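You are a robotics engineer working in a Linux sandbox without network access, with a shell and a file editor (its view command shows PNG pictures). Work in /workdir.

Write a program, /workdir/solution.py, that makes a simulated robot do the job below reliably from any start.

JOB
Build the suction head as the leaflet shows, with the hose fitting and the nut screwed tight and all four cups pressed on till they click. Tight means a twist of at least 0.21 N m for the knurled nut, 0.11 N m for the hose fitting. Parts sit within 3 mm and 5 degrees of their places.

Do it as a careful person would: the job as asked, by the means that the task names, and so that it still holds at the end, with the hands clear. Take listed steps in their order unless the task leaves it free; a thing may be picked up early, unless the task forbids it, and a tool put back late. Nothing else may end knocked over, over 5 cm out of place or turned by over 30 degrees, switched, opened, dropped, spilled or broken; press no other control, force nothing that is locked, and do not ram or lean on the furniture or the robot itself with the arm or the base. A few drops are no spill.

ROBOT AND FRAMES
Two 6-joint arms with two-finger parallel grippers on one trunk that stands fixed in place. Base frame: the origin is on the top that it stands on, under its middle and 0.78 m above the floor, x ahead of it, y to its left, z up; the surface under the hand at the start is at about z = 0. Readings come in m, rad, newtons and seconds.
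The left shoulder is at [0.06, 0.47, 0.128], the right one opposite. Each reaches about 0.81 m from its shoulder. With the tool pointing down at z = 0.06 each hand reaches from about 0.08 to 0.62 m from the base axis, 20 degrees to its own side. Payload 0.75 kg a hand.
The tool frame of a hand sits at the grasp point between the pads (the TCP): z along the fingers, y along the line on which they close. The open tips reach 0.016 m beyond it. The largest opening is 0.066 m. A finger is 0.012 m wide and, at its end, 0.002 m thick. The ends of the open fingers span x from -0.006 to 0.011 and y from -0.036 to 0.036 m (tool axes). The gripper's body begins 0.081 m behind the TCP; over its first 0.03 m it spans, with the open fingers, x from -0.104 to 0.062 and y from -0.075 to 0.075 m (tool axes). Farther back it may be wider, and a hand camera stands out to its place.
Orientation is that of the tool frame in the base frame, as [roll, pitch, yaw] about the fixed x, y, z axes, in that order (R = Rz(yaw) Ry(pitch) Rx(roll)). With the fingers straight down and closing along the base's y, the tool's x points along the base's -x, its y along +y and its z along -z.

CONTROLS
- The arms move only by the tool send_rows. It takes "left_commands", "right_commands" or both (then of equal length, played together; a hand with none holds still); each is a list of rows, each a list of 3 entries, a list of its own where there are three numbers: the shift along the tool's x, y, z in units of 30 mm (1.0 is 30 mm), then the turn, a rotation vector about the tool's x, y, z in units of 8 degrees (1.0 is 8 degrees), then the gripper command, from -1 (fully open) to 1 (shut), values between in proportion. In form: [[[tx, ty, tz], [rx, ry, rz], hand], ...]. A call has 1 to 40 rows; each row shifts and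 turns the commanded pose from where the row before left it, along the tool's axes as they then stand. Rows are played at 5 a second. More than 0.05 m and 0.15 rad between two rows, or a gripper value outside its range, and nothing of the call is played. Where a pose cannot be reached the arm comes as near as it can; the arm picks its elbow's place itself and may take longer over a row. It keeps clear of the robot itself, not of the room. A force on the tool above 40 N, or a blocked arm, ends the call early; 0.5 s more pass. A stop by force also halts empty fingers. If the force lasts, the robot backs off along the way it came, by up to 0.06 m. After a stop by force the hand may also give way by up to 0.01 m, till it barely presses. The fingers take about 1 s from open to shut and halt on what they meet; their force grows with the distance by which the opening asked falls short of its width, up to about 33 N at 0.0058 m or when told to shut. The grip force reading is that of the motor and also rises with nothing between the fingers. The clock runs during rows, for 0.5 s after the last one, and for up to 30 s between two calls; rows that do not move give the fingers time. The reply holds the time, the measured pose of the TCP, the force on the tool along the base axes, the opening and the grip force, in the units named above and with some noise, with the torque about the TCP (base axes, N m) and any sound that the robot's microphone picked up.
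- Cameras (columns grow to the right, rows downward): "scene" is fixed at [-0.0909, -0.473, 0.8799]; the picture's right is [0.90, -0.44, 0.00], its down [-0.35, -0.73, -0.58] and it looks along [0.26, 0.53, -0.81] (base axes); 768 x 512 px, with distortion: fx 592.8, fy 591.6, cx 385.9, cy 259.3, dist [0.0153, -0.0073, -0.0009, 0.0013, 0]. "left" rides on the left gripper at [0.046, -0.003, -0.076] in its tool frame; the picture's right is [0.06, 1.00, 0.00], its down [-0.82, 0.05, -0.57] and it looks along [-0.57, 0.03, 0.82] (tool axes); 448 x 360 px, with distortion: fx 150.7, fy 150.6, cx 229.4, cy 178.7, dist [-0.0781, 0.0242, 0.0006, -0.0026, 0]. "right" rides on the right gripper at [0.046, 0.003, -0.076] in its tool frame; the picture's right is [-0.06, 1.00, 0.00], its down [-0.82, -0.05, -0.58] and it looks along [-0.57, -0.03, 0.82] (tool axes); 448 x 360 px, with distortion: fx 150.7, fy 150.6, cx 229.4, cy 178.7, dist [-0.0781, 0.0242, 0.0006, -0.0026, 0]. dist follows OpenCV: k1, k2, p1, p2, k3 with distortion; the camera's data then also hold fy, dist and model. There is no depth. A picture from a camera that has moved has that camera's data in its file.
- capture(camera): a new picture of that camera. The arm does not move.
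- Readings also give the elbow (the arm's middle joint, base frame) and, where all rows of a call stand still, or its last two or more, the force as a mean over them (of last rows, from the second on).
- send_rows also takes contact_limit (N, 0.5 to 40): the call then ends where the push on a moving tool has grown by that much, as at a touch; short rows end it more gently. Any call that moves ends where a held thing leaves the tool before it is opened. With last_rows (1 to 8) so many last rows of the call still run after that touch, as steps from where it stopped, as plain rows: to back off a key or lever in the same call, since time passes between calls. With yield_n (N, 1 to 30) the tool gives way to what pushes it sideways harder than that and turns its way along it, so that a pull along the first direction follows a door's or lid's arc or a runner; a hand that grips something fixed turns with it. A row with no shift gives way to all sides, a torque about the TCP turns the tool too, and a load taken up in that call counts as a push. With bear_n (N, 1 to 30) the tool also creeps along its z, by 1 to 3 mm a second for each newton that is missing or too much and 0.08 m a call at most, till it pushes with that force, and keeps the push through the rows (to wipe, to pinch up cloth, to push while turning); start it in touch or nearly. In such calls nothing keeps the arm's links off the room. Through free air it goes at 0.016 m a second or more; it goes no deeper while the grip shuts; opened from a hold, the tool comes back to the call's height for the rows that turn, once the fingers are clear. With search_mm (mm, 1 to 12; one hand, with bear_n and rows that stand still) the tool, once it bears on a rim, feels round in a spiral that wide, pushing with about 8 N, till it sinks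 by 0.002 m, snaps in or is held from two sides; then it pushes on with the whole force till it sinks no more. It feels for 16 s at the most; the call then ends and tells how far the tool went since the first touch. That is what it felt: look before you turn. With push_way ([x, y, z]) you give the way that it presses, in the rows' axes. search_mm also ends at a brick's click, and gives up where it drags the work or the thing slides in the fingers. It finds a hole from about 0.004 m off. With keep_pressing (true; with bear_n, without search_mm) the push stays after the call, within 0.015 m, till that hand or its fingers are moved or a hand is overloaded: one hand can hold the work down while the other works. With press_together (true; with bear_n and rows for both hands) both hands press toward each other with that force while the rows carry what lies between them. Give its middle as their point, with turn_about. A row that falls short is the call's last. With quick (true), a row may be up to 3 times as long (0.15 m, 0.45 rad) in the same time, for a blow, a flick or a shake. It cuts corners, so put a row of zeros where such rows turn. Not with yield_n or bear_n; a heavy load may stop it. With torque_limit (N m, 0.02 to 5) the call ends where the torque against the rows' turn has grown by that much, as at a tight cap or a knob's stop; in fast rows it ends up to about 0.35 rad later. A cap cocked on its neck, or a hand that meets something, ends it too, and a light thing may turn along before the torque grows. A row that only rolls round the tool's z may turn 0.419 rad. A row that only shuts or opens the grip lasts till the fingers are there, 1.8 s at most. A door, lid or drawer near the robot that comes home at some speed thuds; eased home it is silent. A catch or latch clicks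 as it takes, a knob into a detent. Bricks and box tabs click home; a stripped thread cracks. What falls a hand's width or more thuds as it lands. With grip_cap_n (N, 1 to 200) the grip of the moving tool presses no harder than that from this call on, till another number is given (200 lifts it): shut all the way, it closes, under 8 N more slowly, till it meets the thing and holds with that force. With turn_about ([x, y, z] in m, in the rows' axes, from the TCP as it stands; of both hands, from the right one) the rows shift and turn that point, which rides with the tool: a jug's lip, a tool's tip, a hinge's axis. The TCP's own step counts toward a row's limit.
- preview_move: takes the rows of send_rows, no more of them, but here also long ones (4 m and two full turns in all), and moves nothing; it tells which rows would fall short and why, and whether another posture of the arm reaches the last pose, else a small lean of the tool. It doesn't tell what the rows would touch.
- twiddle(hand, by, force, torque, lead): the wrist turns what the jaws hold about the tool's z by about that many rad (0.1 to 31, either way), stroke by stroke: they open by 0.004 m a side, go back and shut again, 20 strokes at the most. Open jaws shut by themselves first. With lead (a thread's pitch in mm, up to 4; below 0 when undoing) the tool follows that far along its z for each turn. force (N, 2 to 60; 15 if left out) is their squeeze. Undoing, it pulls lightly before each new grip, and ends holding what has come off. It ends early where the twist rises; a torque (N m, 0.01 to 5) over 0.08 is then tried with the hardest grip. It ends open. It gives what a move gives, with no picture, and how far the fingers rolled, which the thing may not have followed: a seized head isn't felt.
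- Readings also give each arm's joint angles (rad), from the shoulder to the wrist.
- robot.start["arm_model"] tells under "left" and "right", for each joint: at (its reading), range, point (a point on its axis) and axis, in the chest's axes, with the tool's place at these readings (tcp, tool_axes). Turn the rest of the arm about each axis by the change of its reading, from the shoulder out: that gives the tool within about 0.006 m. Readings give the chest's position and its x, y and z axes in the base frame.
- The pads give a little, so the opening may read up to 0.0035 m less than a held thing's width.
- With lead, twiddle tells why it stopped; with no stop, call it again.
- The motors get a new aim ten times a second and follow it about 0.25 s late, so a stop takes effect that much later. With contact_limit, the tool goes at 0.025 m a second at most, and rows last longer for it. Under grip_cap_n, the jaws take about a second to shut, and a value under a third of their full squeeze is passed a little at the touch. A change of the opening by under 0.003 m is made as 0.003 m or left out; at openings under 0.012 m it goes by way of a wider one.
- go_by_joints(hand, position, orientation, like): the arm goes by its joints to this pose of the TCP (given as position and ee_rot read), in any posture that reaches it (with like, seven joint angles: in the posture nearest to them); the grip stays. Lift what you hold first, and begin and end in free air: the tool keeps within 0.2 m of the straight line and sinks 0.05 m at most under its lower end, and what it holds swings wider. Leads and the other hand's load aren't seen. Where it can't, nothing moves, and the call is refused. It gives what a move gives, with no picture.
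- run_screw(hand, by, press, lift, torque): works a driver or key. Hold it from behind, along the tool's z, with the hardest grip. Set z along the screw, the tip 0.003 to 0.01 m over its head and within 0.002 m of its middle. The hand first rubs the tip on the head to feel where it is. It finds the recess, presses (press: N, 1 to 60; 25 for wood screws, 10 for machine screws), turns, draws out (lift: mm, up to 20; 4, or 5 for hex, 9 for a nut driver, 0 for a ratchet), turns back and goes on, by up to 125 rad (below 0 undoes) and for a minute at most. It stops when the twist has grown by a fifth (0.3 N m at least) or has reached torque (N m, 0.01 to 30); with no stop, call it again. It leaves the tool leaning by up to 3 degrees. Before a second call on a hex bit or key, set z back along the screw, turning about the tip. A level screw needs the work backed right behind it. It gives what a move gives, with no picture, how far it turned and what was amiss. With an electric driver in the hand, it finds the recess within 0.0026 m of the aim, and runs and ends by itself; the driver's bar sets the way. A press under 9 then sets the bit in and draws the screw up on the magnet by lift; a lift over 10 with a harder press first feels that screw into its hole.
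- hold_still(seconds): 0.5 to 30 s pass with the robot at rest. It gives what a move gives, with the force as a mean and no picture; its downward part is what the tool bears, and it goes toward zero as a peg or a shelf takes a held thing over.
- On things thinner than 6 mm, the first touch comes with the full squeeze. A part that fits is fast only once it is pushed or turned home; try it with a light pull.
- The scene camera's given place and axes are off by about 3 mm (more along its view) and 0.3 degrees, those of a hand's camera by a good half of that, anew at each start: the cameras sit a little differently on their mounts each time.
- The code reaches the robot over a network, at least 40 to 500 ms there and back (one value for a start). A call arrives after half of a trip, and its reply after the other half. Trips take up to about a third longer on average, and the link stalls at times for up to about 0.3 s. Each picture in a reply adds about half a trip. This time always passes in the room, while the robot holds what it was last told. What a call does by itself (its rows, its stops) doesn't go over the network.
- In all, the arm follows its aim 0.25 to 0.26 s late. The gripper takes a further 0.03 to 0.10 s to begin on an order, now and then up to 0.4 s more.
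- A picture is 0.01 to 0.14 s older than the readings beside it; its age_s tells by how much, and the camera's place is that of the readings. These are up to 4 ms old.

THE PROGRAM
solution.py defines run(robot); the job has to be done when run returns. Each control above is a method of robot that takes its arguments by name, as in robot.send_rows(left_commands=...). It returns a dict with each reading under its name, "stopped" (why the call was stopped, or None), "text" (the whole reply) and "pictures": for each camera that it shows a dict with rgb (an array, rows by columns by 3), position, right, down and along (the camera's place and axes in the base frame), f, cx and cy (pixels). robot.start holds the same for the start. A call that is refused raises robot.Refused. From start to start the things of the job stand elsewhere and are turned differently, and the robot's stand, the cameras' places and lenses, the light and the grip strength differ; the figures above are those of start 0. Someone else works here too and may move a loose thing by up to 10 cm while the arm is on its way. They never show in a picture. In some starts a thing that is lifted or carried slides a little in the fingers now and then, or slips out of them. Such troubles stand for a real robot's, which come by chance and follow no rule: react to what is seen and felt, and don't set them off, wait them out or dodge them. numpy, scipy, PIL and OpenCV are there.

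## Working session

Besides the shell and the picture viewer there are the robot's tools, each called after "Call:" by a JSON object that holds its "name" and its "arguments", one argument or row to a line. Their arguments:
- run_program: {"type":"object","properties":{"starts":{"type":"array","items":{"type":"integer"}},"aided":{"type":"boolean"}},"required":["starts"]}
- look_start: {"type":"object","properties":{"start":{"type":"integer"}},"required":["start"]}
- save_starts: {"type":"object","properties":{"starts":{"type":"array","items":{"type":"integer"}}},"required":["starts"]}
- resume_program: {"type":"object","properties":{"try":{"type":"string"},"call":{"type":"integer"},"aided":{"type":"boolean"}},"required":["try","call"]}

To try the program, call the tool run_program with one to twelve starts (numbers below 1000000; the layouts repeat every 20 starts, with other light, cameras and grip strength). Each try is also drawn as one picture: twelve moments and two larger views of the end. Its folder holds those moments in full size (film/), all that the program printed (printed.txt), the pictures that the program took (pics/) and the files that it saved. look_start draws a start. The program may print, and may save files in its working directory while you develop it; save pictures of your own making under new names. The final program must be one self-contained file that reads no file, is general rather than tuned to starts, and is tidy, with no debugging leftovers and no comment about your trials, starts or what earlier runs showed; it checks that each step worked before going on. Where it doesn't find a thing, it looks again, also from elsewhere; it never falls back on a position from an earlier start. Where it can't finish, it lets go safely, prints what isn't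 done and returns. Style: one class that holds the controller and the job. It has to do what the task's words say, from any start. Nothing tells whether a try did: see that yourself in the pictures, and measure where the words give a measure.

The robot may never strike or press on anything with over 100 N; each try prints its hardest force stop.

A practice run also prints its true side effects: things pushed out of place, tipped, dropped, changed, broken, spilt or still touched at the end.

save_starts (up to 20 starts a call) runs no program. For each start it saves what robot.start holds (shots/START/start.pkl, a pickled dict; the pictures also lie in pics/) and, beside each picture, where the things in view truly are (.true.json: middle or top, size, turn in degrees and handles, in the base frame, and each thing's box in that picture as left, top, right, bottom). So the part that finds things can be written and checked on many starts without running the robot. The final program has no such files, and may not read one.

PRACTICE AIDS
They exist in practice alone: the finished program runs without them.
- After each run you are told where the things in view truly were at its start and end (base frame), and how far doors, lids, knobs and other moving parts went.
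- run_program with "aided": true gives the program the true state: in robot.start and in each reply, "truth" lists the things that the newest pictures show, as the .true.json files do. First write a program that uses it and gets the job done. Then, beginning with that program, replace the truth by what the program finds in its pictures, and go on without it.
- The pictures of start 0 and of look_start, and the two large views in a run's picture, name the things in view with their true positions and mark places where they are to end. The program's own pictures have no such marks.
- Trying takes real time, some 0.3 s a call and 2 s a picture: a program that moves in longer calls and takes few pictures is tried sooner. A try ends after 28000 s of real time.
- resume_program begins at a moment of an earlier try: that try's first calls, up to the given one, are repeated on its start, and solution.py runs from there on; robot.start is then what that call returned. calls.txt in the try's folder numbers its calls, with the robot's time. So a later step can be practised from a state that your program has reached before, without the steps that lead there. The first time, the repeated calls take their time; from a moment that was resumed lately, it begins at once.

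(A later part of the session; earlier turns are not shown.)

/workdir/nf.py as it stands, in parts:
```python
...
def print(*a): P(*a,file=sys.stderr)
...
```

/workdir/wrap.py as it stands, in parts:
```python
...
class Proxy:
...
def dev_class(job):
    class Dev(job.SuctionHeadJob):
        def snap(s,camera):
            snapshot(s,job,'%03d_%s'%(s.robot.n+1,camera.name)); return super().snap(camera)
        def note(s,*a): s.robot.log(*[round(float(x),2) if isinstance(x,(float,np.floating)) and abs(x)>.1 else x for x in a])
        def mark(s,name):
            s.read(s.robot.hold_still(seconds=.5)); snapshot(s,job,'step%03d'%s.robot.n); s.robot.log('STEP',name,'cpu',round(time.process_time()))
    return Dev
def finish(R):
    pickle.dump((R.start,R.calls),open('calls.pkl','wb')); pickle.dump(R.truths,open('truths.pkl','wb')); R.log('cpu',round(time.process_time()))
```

```bash
cd /workdir && cat full.py wrap.py build.sh mkfinal.py; ls src
```

```text
import sys,shutil,importlib.util,traceback,os; sys.path.insert(0,'/workdir')
os.environ['OPENBLAS_NUM_THREADS']='1'; os.environ['OMP_NUM_THREADS']='1'
shutil.copy('/workdir/job.py','job_used.py')
import job,wrap,cv2
cv2.setNumThreads(1)
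def run(robot):
    R=wrap.Proxy(robot); J=wrap.dev_class(job)(R)
    try: J.run()
    except Exception: R.log('CRASH',traceback.format_exc()); print('CRASH')
    finally: wrap.finish(R)
"""dev wrapper: logs calls, snapshots the job state at every picture"""
import sys,os,pickle,time,io,traceback,copy,zlib
sys.path.insert(0,'/workdir')
import numpy as np
np.set_printoptions(precision=1,suppress=True,linewidth=200)
class Proxy:
    def __init__(s,robot,n0=0):
        s._r=robot; s.start=robot.start; s.Refused=robot.Refused; s.n=n0; s.f=open('log.txt','w'); s.calls=[]; s.clock=0; s.last=robot.start; s.truth=None; s.truths={}
    def log(s,*a):
        print(f'[{s.n} {s.clock:.0f}s]',*a,file=s.f,flush=True)
    def __getattr__(s,k):
        fn=getattr(s._r,k)
        def call(**kw):
            try: r=fn(**kw)
            except s.Refused as e: s.log('REFUSED',k,e); raise
            s.n+=1; s.clock=r.get('clock',s.clock)
            if 'clock' in r: s.last=r
            if r.get('truth'): s.truth=r['truth']; s.truths[s.n]=r['truth']
            s.calls.append((s.n,k,kw,{a:b for a,b in r.items() if a!='pictures'}))
            extra={a:b for a,b in r.items() if a not in s.start and a not in('pictures','taken','truth') and 'mean force' not in a and 'joints allow' not in a and 'allow a turn' not in a and 'stops so far' not in a}
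            extra={a:b for a,b in extra.items() if not a.startswith('stopped in')}
            if r.get('stopped') or extra: s.log('  ',k,(r.get('stopped') or '').split(';')[0],extra or '')
            return r
        return call
def dumps(J,job):
    b=io.BytesIO(); p=pickle.Pickler(b); ids={id(v):k for k,v in job.SHAPES.items()}; ids[id(J.robot)]='robot'
    p.persistent_id=lambda o:ids.get(id(o)); p.dump({k:v for k,v in J.__dict__.items() if k not in('views',)}); return b.getvalue()
def loads(data,job,J,robot=None):
    u=pickle.Unpickler(io.BytesIO(data)); u.persistent_load=lambda k:robot if k=='robot' else job.SHAPES[k]
    J.__dict__.update(u.load()); J.views=[]
    for t in J.things:
        for k,v in dict(guess=(.3,None),attempts=0).items(): t.__dict__.setdefault(k,v)
    for a in J.arms: a.__dict__.setdefault('pace',1.0)
    return J
def snapshot(J,job,name):
    os.makedirs('st',exist_ok=True); open(f'st/{name}.pkl','wb').write(zlib.compress(dumps(J,job),1))
def restore(path,job,cls=None,robot=None):
    return loads(zlib.decompress(open(path,'rb').read()),job,object.__new__(cls or job.SuctionHeadJob),robot)
def dev_class(job):
    class Dev(job.SuctionHeadJob):
        def snap(s,camera):
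            snapshot(s,job,'%03d_%s'%(s.robot.n+1,camera.name)); return super().snap(camera)
        def note(s,*a): s.robot.log(*[round(float(x),2) if isinstance(x,(float,np.floating)) and abs(x)>.1 else x for x in a])
        def mark(s,name):
            s.read(s.robot.hold_still(seconds=.5)); snapshot(s,job,'step%03d'%s.robot.n); s.robot.log('STEP',name,'cpu',round(time.process_time()))
    return Dev
def finish(R):
    pickle.dump((R.start,R.calls),open('calls.pkl','wb')); pickle.dump(R.truths,open('truths.pkl','wb')); R.log('cpu',round(time.process_time()))
#!/bin/bash
cd /workdir; cat src/*.py > job.py
import re,subprocess,ast
subprocess.run('/workdir/build.sh',check=True)
s=open('/workdir/job.py').read()
s=s.replace("\n    def note(self, *words):\n        pass\n","")
s=''.join(l for l in s.splitlines(True) if not re.match(r'\s*self\.(note|mark)\(',l))
s+="\n\ndef run(robot):\n    SuctionHeadJob(robot).run()\n"
assert 'note' not in s and 'mark(' not in s
open('/workdir/final.py','w').write(s)
tree=ast.parse(s)
for n,l in enumerate(s.splitlines(),1):
    if len(l)>120: print('LONG',n,len(l),l.strip()[:60])
for f in ast.walk(tree):
    if isinstance(f,ast.FunctionDef):
        st={n.id for n in ast.walk(f) if isinstance(n,ast.Name) and isinstance(n.ctx,ast.Store)}|{a.arg for a in f.args.args}
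        ld={n.id for n in ast.walk(f) if isinstance(n,ast.Name) and isinstance(n.ctx,ast.Load)}
        if st-ld-{'_'}: print('UNUSED in',f.name,st-ld-{'_'})
        if len(re.findall(r'\b'+f.name+r'\b',s))<2: print('UNUSED def',f.name)
for n in tree.body:
    if isinstance(n,ast.Assign):
        for t in ast.walk(n.targets[0]):
            if isinstance(t,ast.Name) and len(re.findall(r'\b'+t.id+r'\b',s))<2: print('UNUSED const',t.id)
attrs={n.attr for n in ast.walk(tree) if isinstance(n,ast.Attribute) and isinstance(n.ctx,ast.Load)}
stored={n.attr for n in ast.walk(tree) if isinstance(n,ast.Attribute) and isinstance(n.ctx,ast.Store)}|{k.arg for n in ast.walk(tree) if isinstance(n,ast.Call) and getattr(n.func,'id','')=='Record' for k in n.keywords if k.arg}
print('attrs never read',stored-attrs); print(len(s.splitlines()),'lines')
a_head.py
b_core.py
c_find.py
c_parts.py
d_move.py
e_look.py
f_plan.py
g_job.py
```

```bash
cd /workdir && python3 - <<'E'
import glob,os,cv2,numpy as np
d='runs/051_start301'
P=sorted(glob.glob(d+'/pics/*.png'),key=lambda p:int(os.path.basename(p).split('_')[0]))
P=[p for p in P if '/000_' not in p]
caps=[(int(l.split()[0]),l.split()[1]) for l in open(d+'/calls.txt') if 'capture' in l]
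ims=[]
for k in [0,20,36,50,65,82,110,126,150,177,241,263,299,319,343,361]:
    im=cv2.imread(P[k])[130:400,230:700]; im=cv2.resize(im,(400,230)); cv2.putText(im,f'{k} c{caps[k][0]} {caps[k][1]}s',(4,16),0,.5,(0,255,0),1); ims.append(im)
cv2.imwrite('v/a.png',np.vstack([np.hstack(ims[i:i+4]) for i in range(0,len(ims),4)]))
E
```

```text
(no output)
```

View /workdir/v/a.png

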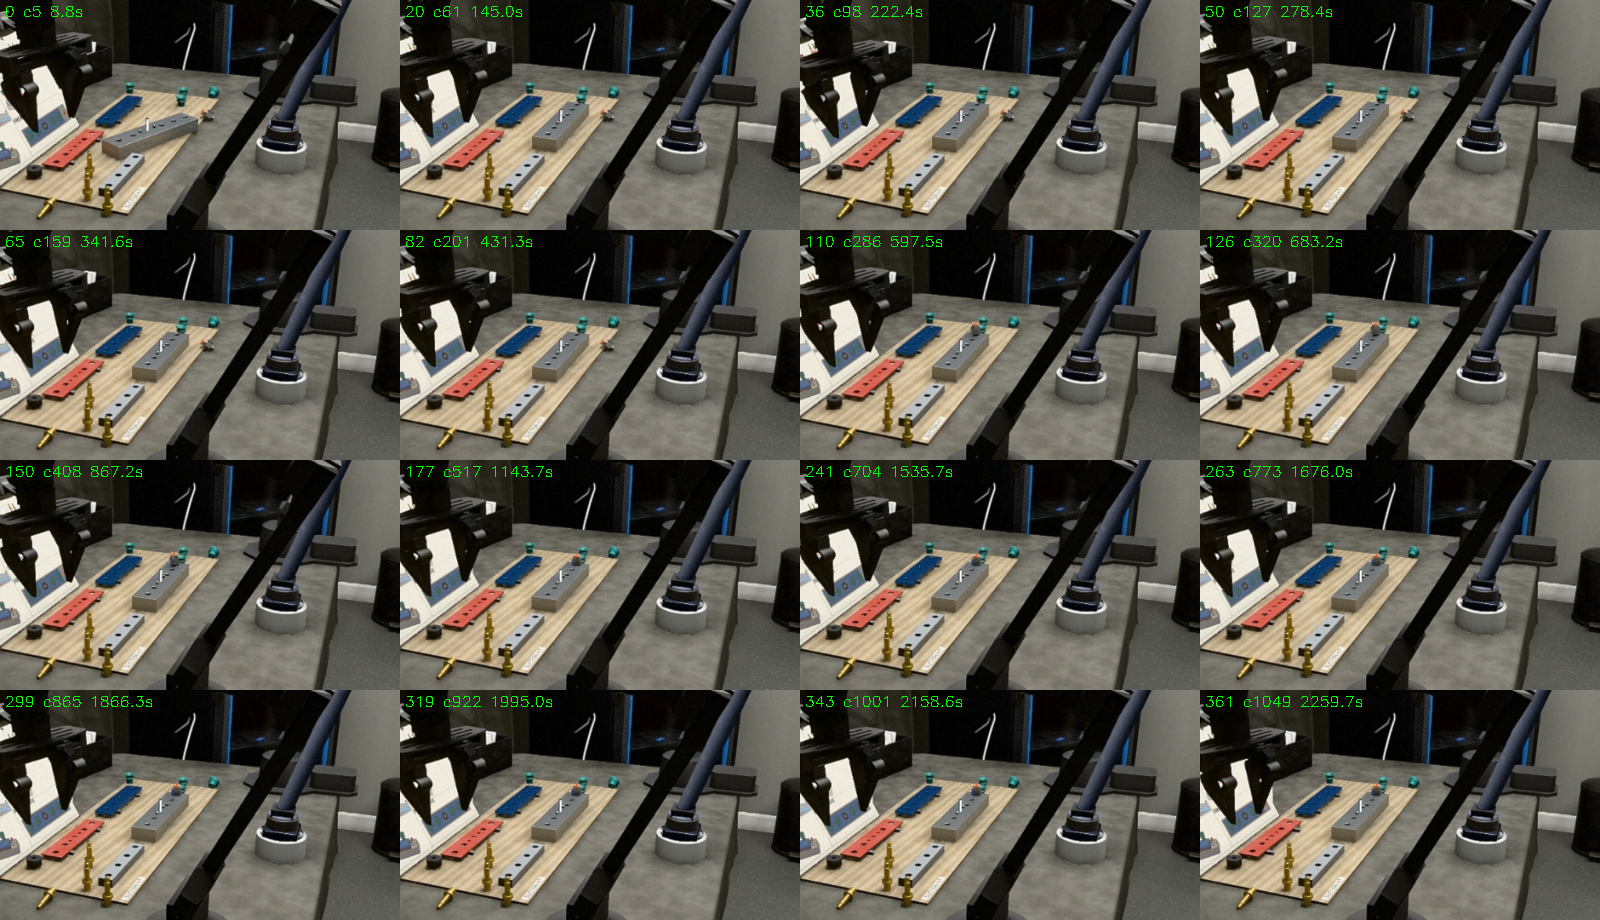

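```bash
cd /workdir && ls runs/051_start301/pics | sort -n | head -12; python3 - <<'E'
import glob,os,cv2,numpy as np
d='runs/051_start301'
P=sorted(glob.glob(d+'/pics/*scene.png'),key=lambda p:int(os.path.basename(p).split('_')[0]))
print([os.path.basename(p) for p in P[:4]],len(P))
ims=[cv2.resize(cv2.imread(p)[130:400,230:700],None,fx=1.7,fy=1.7) for p in [P[0],P[1],P[2],P[-1]]]
cv2.imwrite('v/a.png',np.vstack([np.hstack(ims[i:i+2]) for i in range(0,len(ims),2)]))
E
```

```text
000_left.json
000_left.png
000_right.json
000_right.png
000_scene.json
000_scene.png
006_scene.json
006_scene.png
008_left.json
008_left.png
011_left.json
011_left.png
['000_scene.png', '006_scene.png', '078_scene.png', '121_scene.png'] 111
```

View /workdir/v/a.png

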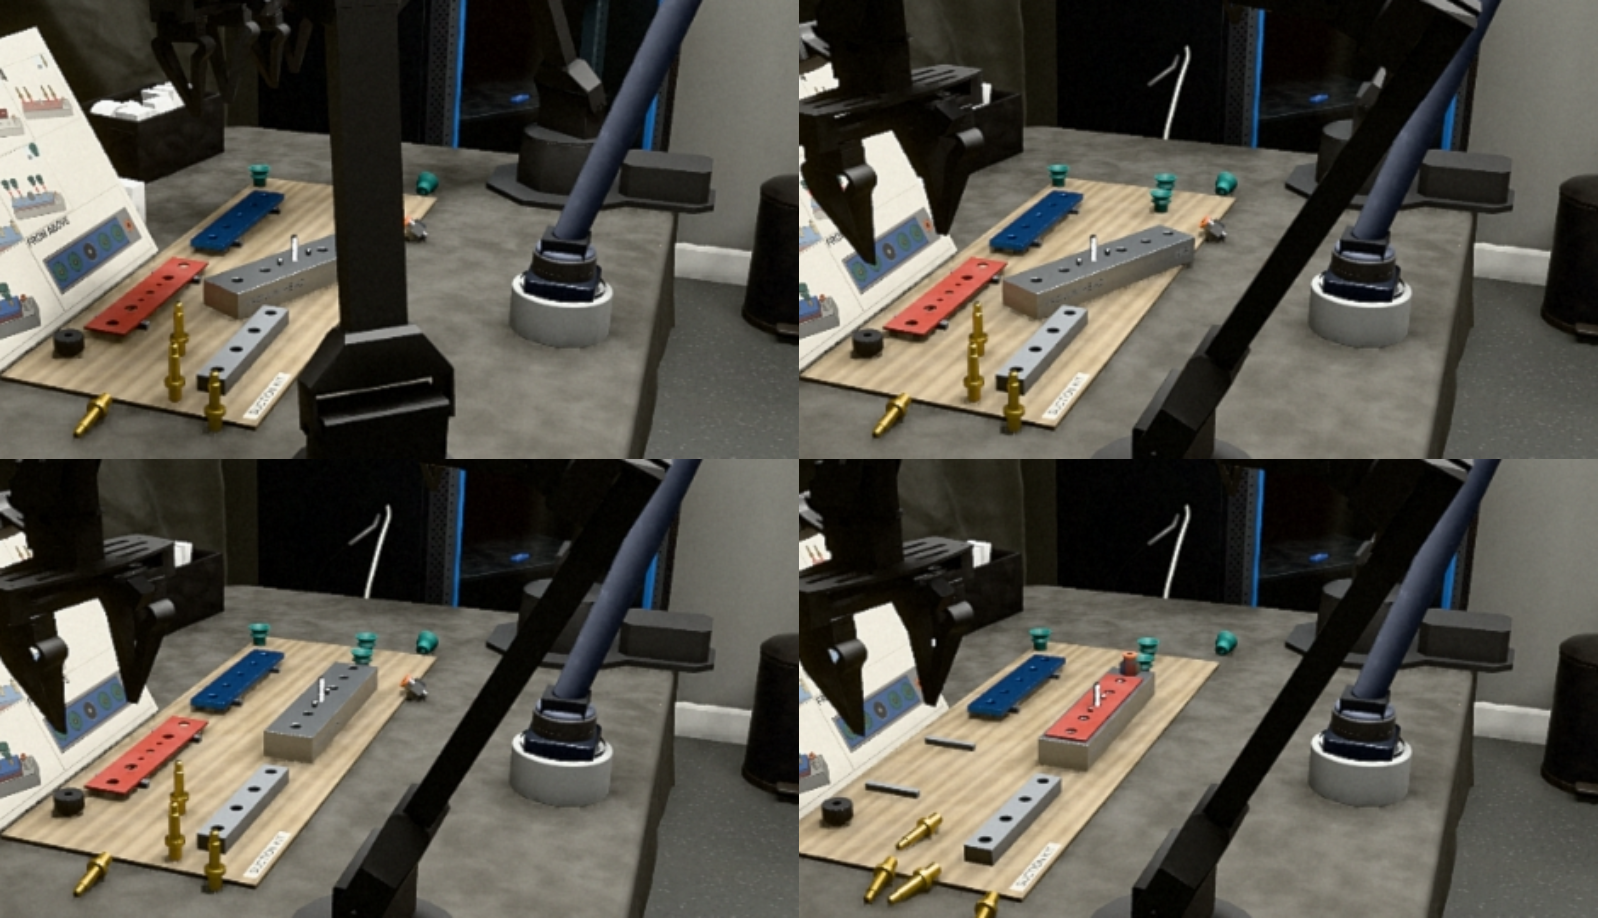

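```bash
cd /workdir && cat > full.py <<'E'
import sys,shutil,importlib.util,traceback,os; sys.path.insert(0,'/workdir')
os.environ['OPENBLAS_NUM_THREADS']='1'; os.environ['OMP_NUM_THREADS']='1'
shutil.copy('/workdir/job.py','job_used.py')
import job,wrap,cv2
cv2.setNumThreads(1)
class Enough(BaseException): pass
def run(robot):
    R=wrap.Proxy(robot); D=wrap.dev_class(job)
    class Lim(D):
        def mark(s,name):
            if R.n>1350: raise Enough()
            super().mark(name)
    J=Lim(R)
    try: J.run()
    except Enough: print('cut at',R.n)
    except Exception: R.log('CRASH',traceback.format_exc()); print('CRASH')
    finally: wrap.finish(R)
E
grep -n "self.mark" src/*.py; cp full.py solution.py; cat tr.py lg.py; nproc; df -h /workdir | tail -1
```

```text
src/g_job.py:302:            self.mark('recover' if trouble else name)
import sys,glob,re
for d in sorted(glob.glob(f'/workdir/runs/{sys.argv[1]}_start*')):
    out=[];step=''
    for l in open(d+'/log.txt'):
        m=re.match(r'\[(\d+) \d+s\] +(.*)',l)
        if not m: continue
        n,t=m.groups()
        if t.startswith('STEP') and 'recover' not in t: step=t[5:].split(' cpu')[0]
        if re.match('TROUBLE|RETRY|CRASH|REFUSED',t) or 'crack' in t or 'thud' in t:
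            t=t.replace('TROUBLE ','').replace('send_rows ','')[:60]
            if out and out[-1][1]==(step,t): out[-1][2]+=1
            else: out.append([n,(step,t),1])
    print(d.split('/')[-1],'; '.join(f'{n} [{a.split()[-1]}] {b}'+(f' x{c}' if c>1 else '') for n,(a,b),c in out[:14]))
import sys,re
run,a,b=sys.argv[1],int(sys.argv[2]),int(sys.argv[3]); pat=sys.argv[4] if len(sys.argv)>4 else ''
n=0
for l in open(f'/workdir/runs/{run}/log.txt'):
    m=re.match(r'\[(\d+) ',l)
    if m: k=int(m.group(1))
    if a<=k<=b and (re.search(pat,l) if pat else 'seen' not in l):
        n+=1
        if n<=90: print(l.rstrip()[:150])
2
/dev/vda        252G   13G   69G  16% /
```

Call:
{"name": "run_program", "arguments": {
  "starts": [301,294,321,302,303,304,305,306,307,308]
}}

```text
start 301: the program ran to its end; ended at 3335 s after 1354 calls; force stops 13, the hardest at 40 N; side effects: none; picture: runs/052_start301/film.png
truly, at the start (base frame, m): manifold block middle [0.281, -0.002, 0.037], turned -116.0 degrees; fibre gasket middle [0.417, 0.107, 0.016], turned -90.0 degrees; clamp plate middle [0.417, -0.143, 0.018], turned -90.0 degrees; cup stem middle [0.297, 0.295, 0.034], turned -4.0 degrees; cup stem middle [0.351, 0.352, 0.008], turned 163.0 degrees; cup stem middle [0.332, 0.212, 0.034], turned 57.0 degrees; cup stem middle [0.247, 0.32, 0.028], turned 17.0 degrees; bellows cup middle [0.291, -0.257, 0.019], turned 177.0 degrees; bellows cup middle [0.305, -0.323, 0.019], turned 60.0 degrees; bellows cup middle [0.457, -0.31, 0.019], turned 83.0 degrees; bellows cup middle [0.235, -0.371, 0.012], turned -173.0 degrees; knurled nut middle [0.434, 0.248, 0.016], turned 61.0 degrees; hose fitting middle [0.204, -0.195, 0.014],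 turned -171.0 degrees; suction kit board middle [0.342, -0.018, 0.012], turned -90.0 degrees; letter m middle [0.561, -0.088, 0.03], turned -98.0 degrees; suction head leaflet middle [0.575, 0.175, 0.133], turned -90.0 degrees
truly, at the end (base frame, m): manifold block middle [0.312, 0.014, 0.037], turned -106.0 degrees; fibre gasket middle [0.419, 0.106, 0.016], turned -90.0 degrees; clamp plate middle [0.419, -0.144, 0.018], turned -90.0 degrees; cup stem middle [0.3, 0.294, 0.034], turned -4.0 degrees; cup stem middle [0.351, 0.352, 0.008], turned 163.0 degrees; cup stem middle [0.335, 0.211, 0.034], turned 56.0 degrees; cup stem middle [0.247, 0.32, 0.028], turned 17.0 degrees; bellows cup middle [0.293, -0.258, 0.019], turned 176.0 degrees; bellows cup middle [0.306, -0.324, 0.019], turned 60.0 degrees; bellows cup middle [0.458, -0.311, 0.019], turned 83.0 degrees; bellows cup middle [0.235, -0.371, 0.012], turned -173.0 degrees; knurled nut middle [0.437, 0.247, 0.016], turned 61.0 degrees; hose fitting middle [0.253, 0.074, 0.017], turned -15.0 degrees; letter a middle [0.64, -0.364, 0.072], turned -11.0 degrees; letter w middle [0.659, -0.434, 0.072], turned -101.0 degrees; letter r middle [0.641, -0.304, 0.072], turned -101.0 degrees
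cut at 1354

start 294: the program ran to its end; ended at 1654 s after 744 calls; force stops 0; side effects: none; picture: runs/052_start294/film.png
truly, at the start (base frame, m): manifold block middle [0.192, -0.04, 0.035], turned -170.0 degrees; fibre gasket middle [0.356, 0.061, 0.016], turned -90.0 degrees; clamp plate middle [0.357, -0.189, 0.018], turned -90.0 degrees; cup stem middle [0.226, 0.306, 0.008], turned 17.0 degrees; cup stem middle [0.173, -0.146, 0.034], turned -95.0 degrees; cup stem middle [0.364, 0.236, 0.034], turned 116.0 degrees; cup stem middle [0.298, 0.14, 0.034], turned 95.0 degrees; bellows cup middle [0.227, -0.384, 0.019], turned -20.0 degrees; bellows cup middle [0.239, -0.205, 0.019], turned -72.0 degrees; bellows cup middle [0.206, -0.303, 0.019], turned -136.0 degrees; bellows cup middle [0.431, -0.258, 0.012], turned 80.0 degrees; knurled nut middle [0.258, 0.095, 0.016], turned 56.0 degrees; hose fitting middle [0.369, -0.361, 0.017], turned -138.0 degrees; suction head leaflet middle [0.525, 0.125, 0.133], turned -90.0 degrees; suction kit board middle [0.282, -0.064, 0.012], turned -90.0 degrees; letter m middle [0.511, -0.138, 0.03], turned -98.0 degrees
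truly, at the end (base frame, m): manifold block middle [0.263, -0.024, 0.037], turned -90.0 degrees; fibre gasket middle [0.264, -0.009, 0.039], turned -90.0 degrees; clamp plate middle [0.264, -0.008, 0.05], turned -91.0 degrees; cup stem middle [0.264, 0.075, 0.053], turned 38.0 degrees; cup stem middle [0.263, -0.093, 0.053], turned -103.0 degrees; cup stem middle [0.264, 0.035, 0.053], turned 130.0 degrees; bellows cup middle [0.263, -0.093, 0.084], turned 11.0 degrees; bellows cup middle [0.264, 0.075, 0.084], turned -37.0 degrees; bellows cup middle [0.263, -0.052, 0.084], turned -118.0 degrees; bellows cup middle [0.264, 0.035, 0.084], turned 1.0 degrees; knurled nut middle [0.263, -0.009, 0.064], turned -29.0 degrees; hose fitting middle [0.262, -0.131, 0.047], turned -30.0 degrees; letter a middle [0.59, -0.414, 0.072], turned -11.0 degrees; letter w middle [0.609, -0.484, 0.072], turned -101.0 degrees; letter r middle [0.591, -0.354, 0.072], turned -101.0 degrees; letter box middle [0.616, -0.433, 0.047], turned -102.0 degrees
The suction head is built.

start 321: the program ran to its end; ended at 1284 s after 659 calls; force stops 0; side effects: none; picture: runs/052_start321/film.png
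truly, at the start (base frame, m): manifold block middle [0.281, -0.002, 0.037], turned -116.0 degrees; fibre gasket middle [0.417, 0.107, 0.016], turned -90.0 degrees; clamp plate middle [0.417, -0.143, 0.018], turned -90.0 degrees; cup stem middle [0.297, 0.295, 0.034], turned -4.0 degrees; cup stem middle [0.351, 0.352, 0.008], turned 163.0 degrees; cup stem middle [0.332, 0.212, 0.034], turned 57.0 degrees; cup stem middle [0.247, 0.32, 0.028], turned 17.0 degrees; bellows cup middle [0.291, -0.257, 0.019], turned 177.0 degrees; bellows cup middle [0.305, -0.323, 0.019], turned 60.0 degrees; bellows cup middle [0.457, -0.31, 0.019], turned 83.0 degrees; bellows cup middle [0.235, -0.371, 0.012], turned -173.0 degrees; knurled nut middle [0.434, 0.248, 0.016], turned 61.0 degrees; hose fitting middle [0.204, -0.195, 0.014], turned -171.0 degrees; suction kit board middle [0.342, -0.018, 0.012], turned -90.0 degrees; letter m middle [0.561, -0.088, 0.03], turned -98.0 degrees; suction head leaflet middle [0.575, 0.175, 0.133], turned -90.0 degrees
truly, at the end (base frame, m): manifold block middle [0.279, -0.005, 0.037], turned -116.0 degrees; fibre gasket middle [0.286, 0.008, 0.039], turned -115.0 degrees; clamp plate middle [0.287, 0.008, 0.05], turned -116.0 degrees; cup stem middle [0.267, -0.031, 0.053], turned -35.0 degrees; cup stem middle [0.323, 0.084, 0.053], turned -13.0 degrees; cup stem middle [0.25, -0.067, 0.053], turned 25.0 degrees; cup stem middle [0.305, 0.048, 0.053], turned -8.0 degrees; bellows cup middle [0.323, 0.084, 0.084], turned 168.0 degrees; bellows cup middle [0.267, -0.031, 0.084], turned 92.0 degrees; bellows cup middle [0.305, 0.048, 0.084], turned 129.0 degrees; bellows cup middle [0.25, -0.067, 0.084], turned 54.0 degrees; knurled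 nut middle [0.286, 0.008, 0.064], turned 29.0 degrees; hose fitting middle [0.233, -0.102, 0.047], turned -87.0 degrees; letter a middle [0.64, -0.364, 0.072], turned -11.0 degrees; letter w middle [0.659, -0.434, 0.072], turned -101.0 degrees; letter r middle [0.641, -0.304, 0.072], turned -101.0 degrees
The suction head is built.

start 302: the program ran to its end; ended at 1539 s after 757 calls; force stops 0; side effects: none; picture: runs/052_start302/film.png
truly, at the start (base frame, m): manifold block middle [0.232, -0.013, 0.037], turned -90.0 degrees; fibre gasket middle [0.367, 0.157, 0.016], turned -90.0 degrees; clamp plate middle [0.367, -0.093, 0.018], turned -90.0 degrees; cup stem middle [0.329, 0.304, 0.034], turned 152.0 degrees; cup stem middle [0.262, 0.411, 0.008], turned 172.0 degrees; cup stem middle [0.173, 0.234, 0.034], turned 17.0 degrees; cup stem middle [0.122, -0.158, 0.008], turned 95.0 degrees; bellows cup middle [0.294, -0.16, 0.019], turned 156.0 degrees; bellows cup middle [0.307, -0.037, 0.019], turned 58.0 degrees; bellows cup middle [0.272, -0.229, 0.019], turned 38.0 degrees; bellows cup middle [0.446, -0.228, 0.012], turned -151.0 degrees; knurled nut middle [0.152, 0.129, 0.013], turned -52.0 degrees; hose fitting middle [0.184, -0.266, 0.017], turned -37.0 degrees; suction kit board middle [0.292, 0.032, 0.012], turned -90.0 degrees; letter r middle [0.591, -0.254, 0.072], turned -101.0 degrees; letter a middle [0.59, -0.314, 0.072], turned -11.0 degrees
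truly, at the end (base frame, m): manifold block middle [0.232, -0.013, 0.037], turned -90.0 degrees; fibre gasket middle [0.232, 0.002, 0.039], turned -90.0 degrees; clamp plate middle [0.233, 0.002, 0.05], turned -91.0 degrees; cup stem middle [0.233, 0.046, 0.053], turned 118.0 degrees; cup stem middle [0.233, 0.086, 0.053], turned -31.0 degrees; cup stem middle [0.232, -0.042, 0.053], turned 10.0 degrees; cup stem middle [0.232, -0.082, 0.053], turned -161.0 degrees; bellows cup middle [0.233, 0.046, 0.084], turned 170.0 degrees; bellows cup middle [0.233, 0.086, 0.084], turned -32.0 degrees; bellows cup middle [0.232, -0.082, 0.084], turned 59.0 degrees; bellows cup middle [0.232, -0.042, 0.084], turned 101.0 degrees; knurled nut middle [0.232, 0.002, 0.064], turned -57.0 degrees; hose fitting middle [0.232, -0.12, 0.047], turned -31.0 degrees; letter w middle [0.609, -0.384, 0.072], turned -101.0 degrees; suction head leaflet middle [0.525, 0.225, 0.133], turned -90.0 degrees; letter a middle [0.59, -0.314, 0.072], turned -11.0 degrees
The suction head is built.

start 303: the program ran to its end; ended at 1307 s after 683 calls; force stops 0; side effects: none; picture: runs/052_start303/film.png
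truly, at the start (base frame, m): manifold block middle [0.232, -0.013, 0.037], turned -90.0 degrees; fibre gasket middle [0.367, 0.157, 0.016], turned -90.0 degrees; clamp plate middle [0.367, -0.093, 0.018], turned -90.0 degrees; cup stem middle [0.305, 0.164, 0.034], turned -84.0 degrees; cup stem middle [0.153, 0.15, 0.028], turned 13.0 degrees; cup stem middle [0.299, 0.354, 0.034], turned 119.0 degrees; cup stem middle [0.249, 0.349, 0.034], turned -97.0 degrees; bellows cup middle [0.185, -0.294, 0.019], turned 39.0 degrees; bellows cup middle [0.383, -0.295, 0.019], turned 39.0 degrees; bellows cup middle [0.286, -0.181, 0.019], turned -112.0 degrees; bellows cup middle [0.3, -0.105, 0.019], turned -33.0 degrees; knurled nut middle [0.169, 0.096, 0.016], turned 79.0 degrees; hose fitting middle [0.358, -0.227, 0.017], turned 145.0 degrees; suction head leaflet middle [0.525, 0.225, 0.133], turned -90.0 degrees; suction kit board middle [0.292, 0.032, 0.012], turned -90.0 degrees; letter m middle [0.511, -0.038, 0.03], turned -98.0 degrees
truly, at the end (base frame, m): manifold block middle [0.231, -0.012, 0.037], turned -90.0 degrees; fibre gasket middle [0.231, 0.002, 0.039], turned -90.0 degrees; clamp plate middle [0.23, 0.003, 0.05], turned -90.0 degrees; cup stem middle [0.231, -0.041, 0.053], turned -104.0 degrees; cup stem middle [0.231, -0.081, 0.053], turned 14.0 degrees; cup stem middle [0.231, 0.087, 0.053], turned 75.0 degrees; cup stem middle [0.231, 0.047, 0.053], turned -132.0 degrees; bellows cup middle [0.231, -0.041, 0.084], turned 51.0 degrees; bellows cup middle [0.231, -0.081, 0.084], turned 76.0 degrees; bellows cup middle [0.231, 0.047, 0.084], turned -90.0 degrees; bellows cup middle [0.231, 0.087, 0.084], turned -19.0 degrees; knurled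 nut middle [0.231, 0.003, 0.064], turned -18.0 degrees; hose fitting middle [0.23, -0.119, 0.047], turned 35.0 degrees; suction head leaflet middle [0.525, 0.225, 0.133], turned -90.0 degrees; letter w middle [0.609, -0.384, 0.072], turned -101.0 degrees; letter a middle [0.59, -0.314, 0.072], turned -11.0 degrees
The suction head is built.

start 304: the program ran to its end; ended at 1599 s after 718 calls; force stops 0; side effects: none; picture: runs/052_start304/film.png
truly, at the start (base frame, m): manifold block middle [0.232, -0.063, 0.037], turned -90.0 degrees; fibre gasket middle [0.367, 0.107, 0.016], turned -90.0 degrees; clamp plate middle [0.367, -0.143, 0.018], turned -90.0 degrees; cup stem middle [0.205, 0.351, 0.008], turned -5.0 degrees; cup stem middle [0.244, 0.113, 0.034], turned 69.0 degrees; cup stem middle [0.309, 0.038, 0.034], turned 94.0 degrees; cup stem middle [0.122, 0.171, 0.008], turned 46.0 degrees; bellows cup middle [0.358, -0.317, 0.019], turned 175.0 degrees; bellows cup middle [0.216, -0.319, 0.019], turned -179.0 degrees; bellows cup middle [0.288, -0.251, 0.019], turned -122.0 degrees; bellows cup middle [0.304, -0.045, 0.019], turned -6.0 degrees; knurled nut middle [0.165, 0.035, 0.016], turned -160.0 degrees; hose fitting middle [0.39, -0.277, 0.017], turned 97.0 degrees; suction head leaflet middle [0.525, 0.175, 0.133], turned -90.0 degrees; suction kit board middle [0.292, -0.018, 0.012], turned -90.0 degrees; letter m middle [0.511, -0.088, 0.03], turned -98.0 degrees
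truly, at the end (base frame, m): manifold block middle [0.232, -0.066, 0.037], turned -90.0 degrees; fibre gasket middle [0.231, -0.05, 0.039], turned 90.0 degrees; clamp plate middle [0.231, -0.051, 0.05], turned -90.0 degrees; cup stem middle [0.232, 0.033, 0.053], turned 110.0 degrees; cup stem middle [0.231, -0.095, 0.053], turned 56.0 degrees; cup stem middle [0.231, -0.135, 0.053], turned 92.0 degrees; cup stem middle [0.232, -0.007, 0.053], turned -170.0 degrees; bellows cup middle [0.231, -0.095, 0.084], turned 149.0 degrees; bellows cup middle [0.231, -0.135, 0.084], turned -155.0 degrees; bellows cup middle [0.232, -0.007, 0.084], turned -99.0 degrees; bellows cup middle [0.232, 0.033, 0.084], turned 13.0 degrees; knurled nut middle [0.232, -0.051, 0.064], turned 163.0 degrees; hose fitting middle [0.231, -0.173, 0.047], turned -30.0 degrees; letter a middle [0.59, -0.364, 0.072], turned -11.0 degrees; letter w middle [0.609, -0.434, 0.072], turned -101.0 degrees; letter r middle [0.591, -0.304, 0.072], turned -101.0 degrees
The suction head is built.

start 305: the program ran to its end; ended at 2981 s after 1389 calls; force stops 0; side effects: none; picture: runs/052_start305/film.png
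truly, at the start (base frame, m): manifold block middle [0.217, -0.044, 0.035], turned 19.0 degrees; fibre gasket middle [0.41, 0.044, 0.016], turned -90.0 degrees; clamp plate middle [0.411, -0.206, 0.018], turned -90.0 degrees; cup stem middle [0.224, 0.159, 0.034], turned 96.0 degrees; cup stem middle [0.222, 0.059, 0.034], turned -114.0 degrees; cup stem middle [0.431, 0.18, 0.034], turned -67.0 degrees; cup stem middle [0.357, 0.207, 0.034], turned 146.0 degrees; bellows cup middle [0.354, -0.293, 0.019], turned 135.0 degrees; bellows cup middle [0.3, -0.223, 0.019], turned 150.0 degrees; bellows cup middle [0.399, -0.367, 0.019], turned 12.0 degrees; bellows cup middle [0.233, -0.228, 0.019], turned 10.0 degrees; knurled nut middle [0.324, 0.125, 0.016], turned 33.0 degrees; suction kit board middle [0.335, -0.082, 0.012], turned -90.0 degrees; suction head leaflet middle [0.575, 0.125, 0.133], turned -90.0 degrees; letter m middle [0.561, -0.138, 0.03], turned -98.0 degrees; letter r middle [0.641, -0.354, 0.072], turned -101.0 degrees
truly, at the end (base frame, m): manifold block middle [0.313, -0.034, 0.037], turned 88.0 degrees; fibre gasket middle [0.411, 0.047, 0.016], turned -90.0 degrees; clamp plate middle [0.413, -0.203, 0.018], turned -90.0 degrees; cup stem middle [0.225, 0.162, 0.034], turned 96.0 degrees; cup stem middle [0.224, 0.062, 0.034], turned -114.0 degrees; cup stem middle [0.433, 0.183, 0.034], turned -67.0 degrees; cup stem middle [0.359, 0.21, 0.034], turned 146.0 degrees; bellows cup middle [0.355, -0.29, 0.019], turned 135.0 degrees; bellows cup middle [0.301, -0.22, 0.019], turned 150.0 degrees; bellows cup middle [0.4, -0.364, 0.019], turned 12.0 degrees; bellows cup middle [0.238, -0.3, 0.019], turned 15.0 degrees; knurled nut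 middle [0.325, 0.128, 0.016], turned 33.0 degrees; hose fitting middle [0.25, -0.092, 0.023], turned 25.0 degrees; letter a middle [0.64, -0.414, 0.072], turned -11.0 degrees; letter w middle [0.659, -0.484, 0.072], turned -101.0 degrees; letter r middle [0.641, -0.354, 0.072], turned -101.0 degrees
cut at 1389

start 306: the program ran to its end; ended at 1349 s after 691 calls; force stops 0; side effects: none; picture: runs/052_start306/film.png
truly, at the start (base frame, m): manifold block middle [0.232, -0.063, 0.037], turned -90.0 degrees; fibre gasket middle [0.367, 0.107, 0.016], turned -90.0 degrees; clamp plate middle [0.367, -0.143, 0.018], turned -90.0 degrees; cup stem middle [0.394, 0.274, 0.034], turned 167.0 degrees; cup stem middle [0.192, 0.322, 0.028], turned 116.0 degrees; cup stem middle [0.27, 0.292, 0.034], turned -62.0 degrees; cup stem middle [0.167, 0.127, 0.034], turned -56.0 degrees; bellows cup middle [0.392, -0.347, 0.019], turned -142.0 degrees; bellows cup middle [0.267, -0.301, 0.019], turned 81.0 degrees; bellows cup middle [0.315, -0.147, 0.019], turned -177.0 degrees; bellows cup middle [0.431, -0.1, 0.013], turned -60.0 degrees; knurled nut middle [0.152, 0.05, 0.013], turned -92.0 degrees; hose fitting middle [0.228, -0.228, 0.017], turned -71.0 degrees; suction head leaflet middle [0.525, 0.175, 0.133], turned -90.0 degrees; suction kit board middle [0.292, -0.018, 0.012], turned -90.0 degrees; letter m middle [0.511, -0.088, 0.03], turned -98.0 degrees
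truly, at the end (base frame, m): manifold block middle [0.231, -0.064, 0.037], turned -90.0 degrees; fibre gasket middle [0.232, -0.049, 0.039], turned -90.0 degrees; clamp plate middle [0.231, -0.049, 0.05], turned -90.0 degrees; cup stem middle [0.231, -0.093, 0.053], turned 101.0 degrees; cup stem middle [0.232, 0.035, 0.053], turned 98.0 degrees; cup stem middle [0.232, -0.005, 0.053], turned -89.0 degrees; cup stem middle [0.231, -0.133, 0.053], turned -77.0 degrees; bellows cup middle [0.231, -0.133, 0.084], turned -104.0 degrees; bellows cup middle [0.231, -0.093, 0.084], turned 111.0 degrees; bellows cup middle [0.232, -0.005, 0.084], turned -156.0 degrees; bellows cup middle [0.232, 0.035, 0.084], turned 95.0 degrees; knurled nut middle [0.231, -0.049, 0.064], turned -96.0 degrees; hose fitting middle [0.231, -0.171, 0.047], turned 31.0 degrees; letter a middle [0.59, -0.364, 0.072], turned -11.0 degrees; letter w middle [0.609, -0.434, 0.072], turned -101.0 degrees; letter r middle [0.591, -0.304, 0.072], turned -101.0 degrees
The suction head is built.

start 307: the program ran to its end; ended at 1511 s after 847 calls; force stops 0; side effects: none; picture: runs/052_start307/film.png
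truly, at the start (base frame, m): manifold block middle [0.169, 0.014, 0.035], turned 117.0 degrees; fibre gasket middle [0.367, 0.107, 0.016], turned -90.0 degrees; clamp plate middle [0.367, -0.143, 0.018], turned -90.0 degrees; cup stem middle [0.296, 0.058, 0.034], turned 176.0 degrees; cup stem middle [0.296, -0.106, 0.034], turned -39.0 degrees; cup stem middle [0.373, 0.267, 0.034], turned -41.0 degrees; cup stem middle [0.278, 0.163, 0.034], turned 143.0 degrees; bellows cup middle [0.183, -0.284, 0.019], turned -14.0 degrees; bellows cup middle [0.448, -0.332, 0.012], turned 68.0 degrees; bellows cup middle [0.234, -0.22, 0.019], turned -95.0 degrees; bellows cup middle [0.294, -0.031, 0.019], turned -147.0 degrees; knurled nut middle [0.298, 0.221, 0.016], turned -84.0 degrees; hose fitting middle [0.244, -0.149, 0.017], turned -59.0 degrees; suction head leaflet middle [0.525, 0.175, 0.133], turned -90.0 degrees; letter m middle [0.511, -0.088, 0.03], turned -98.0 degrees; letter r middle [0.591, -0.304, 0.072], turned -101.0 degrees
truly, at the end (base frame, m): manifold block middle [0.206, -0.033, 0.037], turned 92.0 degrees; fibre gasket middle [0.207, -0.048, 0.039], turned -88.0 degrees; clamp plate middle [0.206, -0.048, 0.05], turned -88.0 degrees; cup stem middle [0.209, -0.091, 0.053], turned 160.0 degrees; cup stem middle [0.21, -0.132, 0.053], turned -31.0 degrees; cup stem middle [0.203, 0.036, 0.053], turned -47.0 degrees; cup stem middle [0.205, -0.004, 0.053], turned 122.0 degrees; bellows cup middle [0.209, -0.091, 0.084], turned 3.0 degrees; bellows cup middle [0.21, -0.132, 0.084], turned 169.0 degrees; bellows cup middle [0.205, -0.004, 0.084], turned -27.0 degrees; bellows cup middle [0.203, 0.036, 0.084], turned -161.0 degrees; knurled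 nut middle [0.206, -0.048, 0.064], turned -173.0 degrees; hose fitting middle [0.202, 0.074, 0.047], turned -120.0 degrees; letter a middle [0.59, -0.364, 0.072], turned -11.0 degrees; letter w middle [0.609, -0.434, 0.072], turned -101.0 degrees; suction head leaflet middle [0.525, 0.175, 0.133], turned -90.0 degrees
The suction head is built.

start 308: the program ran to its end; ended at 1377 s after 703 calls; force stops 0; side effects: none; picture: runs/052_start308/film.png
truly, at the start (base frame, m): manifold block middle [0.158, -0.194, 0.035], turned -87.0 degrees; fibre gasket middle [0.367, 0.057, 0.016], turned -90.0 degrees; clamp plate middle [0.367, -0.193, 0.018], turned -90.0 degrees; cup stem middle [0.374, 0.302, 0.008], turned -44.0 degrees; cup stem middle [0.312, -0.091, 0.034], turned -10.0 degrees; cup stem middle [0.384, 0.195, 0.034], turned -9.0 degrees; cup stem middle [0.246, 0.239, 0.034], turned -66.0 degrees; bellows cup middle [0.393, -0.358, 0.019], turned 117.0 degrees; bellows cup middle [0.322, -0.324, 0.019], turned -7.0 degrees; bellows cup middle [0.192, -0.002, 0.019], turned 45.0 degrees; bellows cup middle [0.315, -0.386, 0.019], turned 51.0 degrees; knurled nut middle [0.31, 0.147, 0.016], turned 113.0 degrees; hose fitting middle [0.217, -0.41, 0.011], turned -113.0 degrees; letter r middle [0.591, -0.354, 0.072], turned -101.0 degrees; suction kit board middle [0.292, -0.068, 0.012], turned -90.0 degrees; letter a middle [0.59, -0.414, 0.072], turned -11.0 degrees
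truly, at the end (base frame, m): manifold block middle [0.268, -0.023, 0.037], turned -99.0 degrees; fibre gasket middle [0.27, -0.009, 0.039], turned -99.0 degrees; clamp plate middle [0.269, -0.008, 0.05], turned -99.0 degrees; cup stem middle [0.283, 0.074, 0.053], turned -165.0 degrees; cup stem middle [0.257, -0.091, 0.053], turned 15.0 degrees; bellows cup middle [0.263, -0.052, 0.084], turned 164.0 degrees; bellows cup middle [0.277, 0.035, 0.084], turned 35.0 degrees; bellows cup middle [0.283, 0.074, 0.084], turned 68.0 degrees; bellows cup middle [0.257, -0.091, 0.084], turned 91.0 degrees; knurled nut middle [0.27, -0.008, 0.064], turned 39.0 degrees; hose fitting middle [0.251, -0.129, 0.047], turned -25.0 degrees; letter a middle [0.59, -0.414, 0.072], turned -11.0 degrees; letter w middle [0.609, -0.484, 0.072], turned -101.0 degrees; letter r middle [0.591, -0.354, 0.072], turned -101.0 degrees; letter box middle [0.616, -0.433, 0.047], turned -102.0 degrees; capital letter s middle [0.642, -0.368, 0.072], turned -105.0 degrees
The suction head is built.
```

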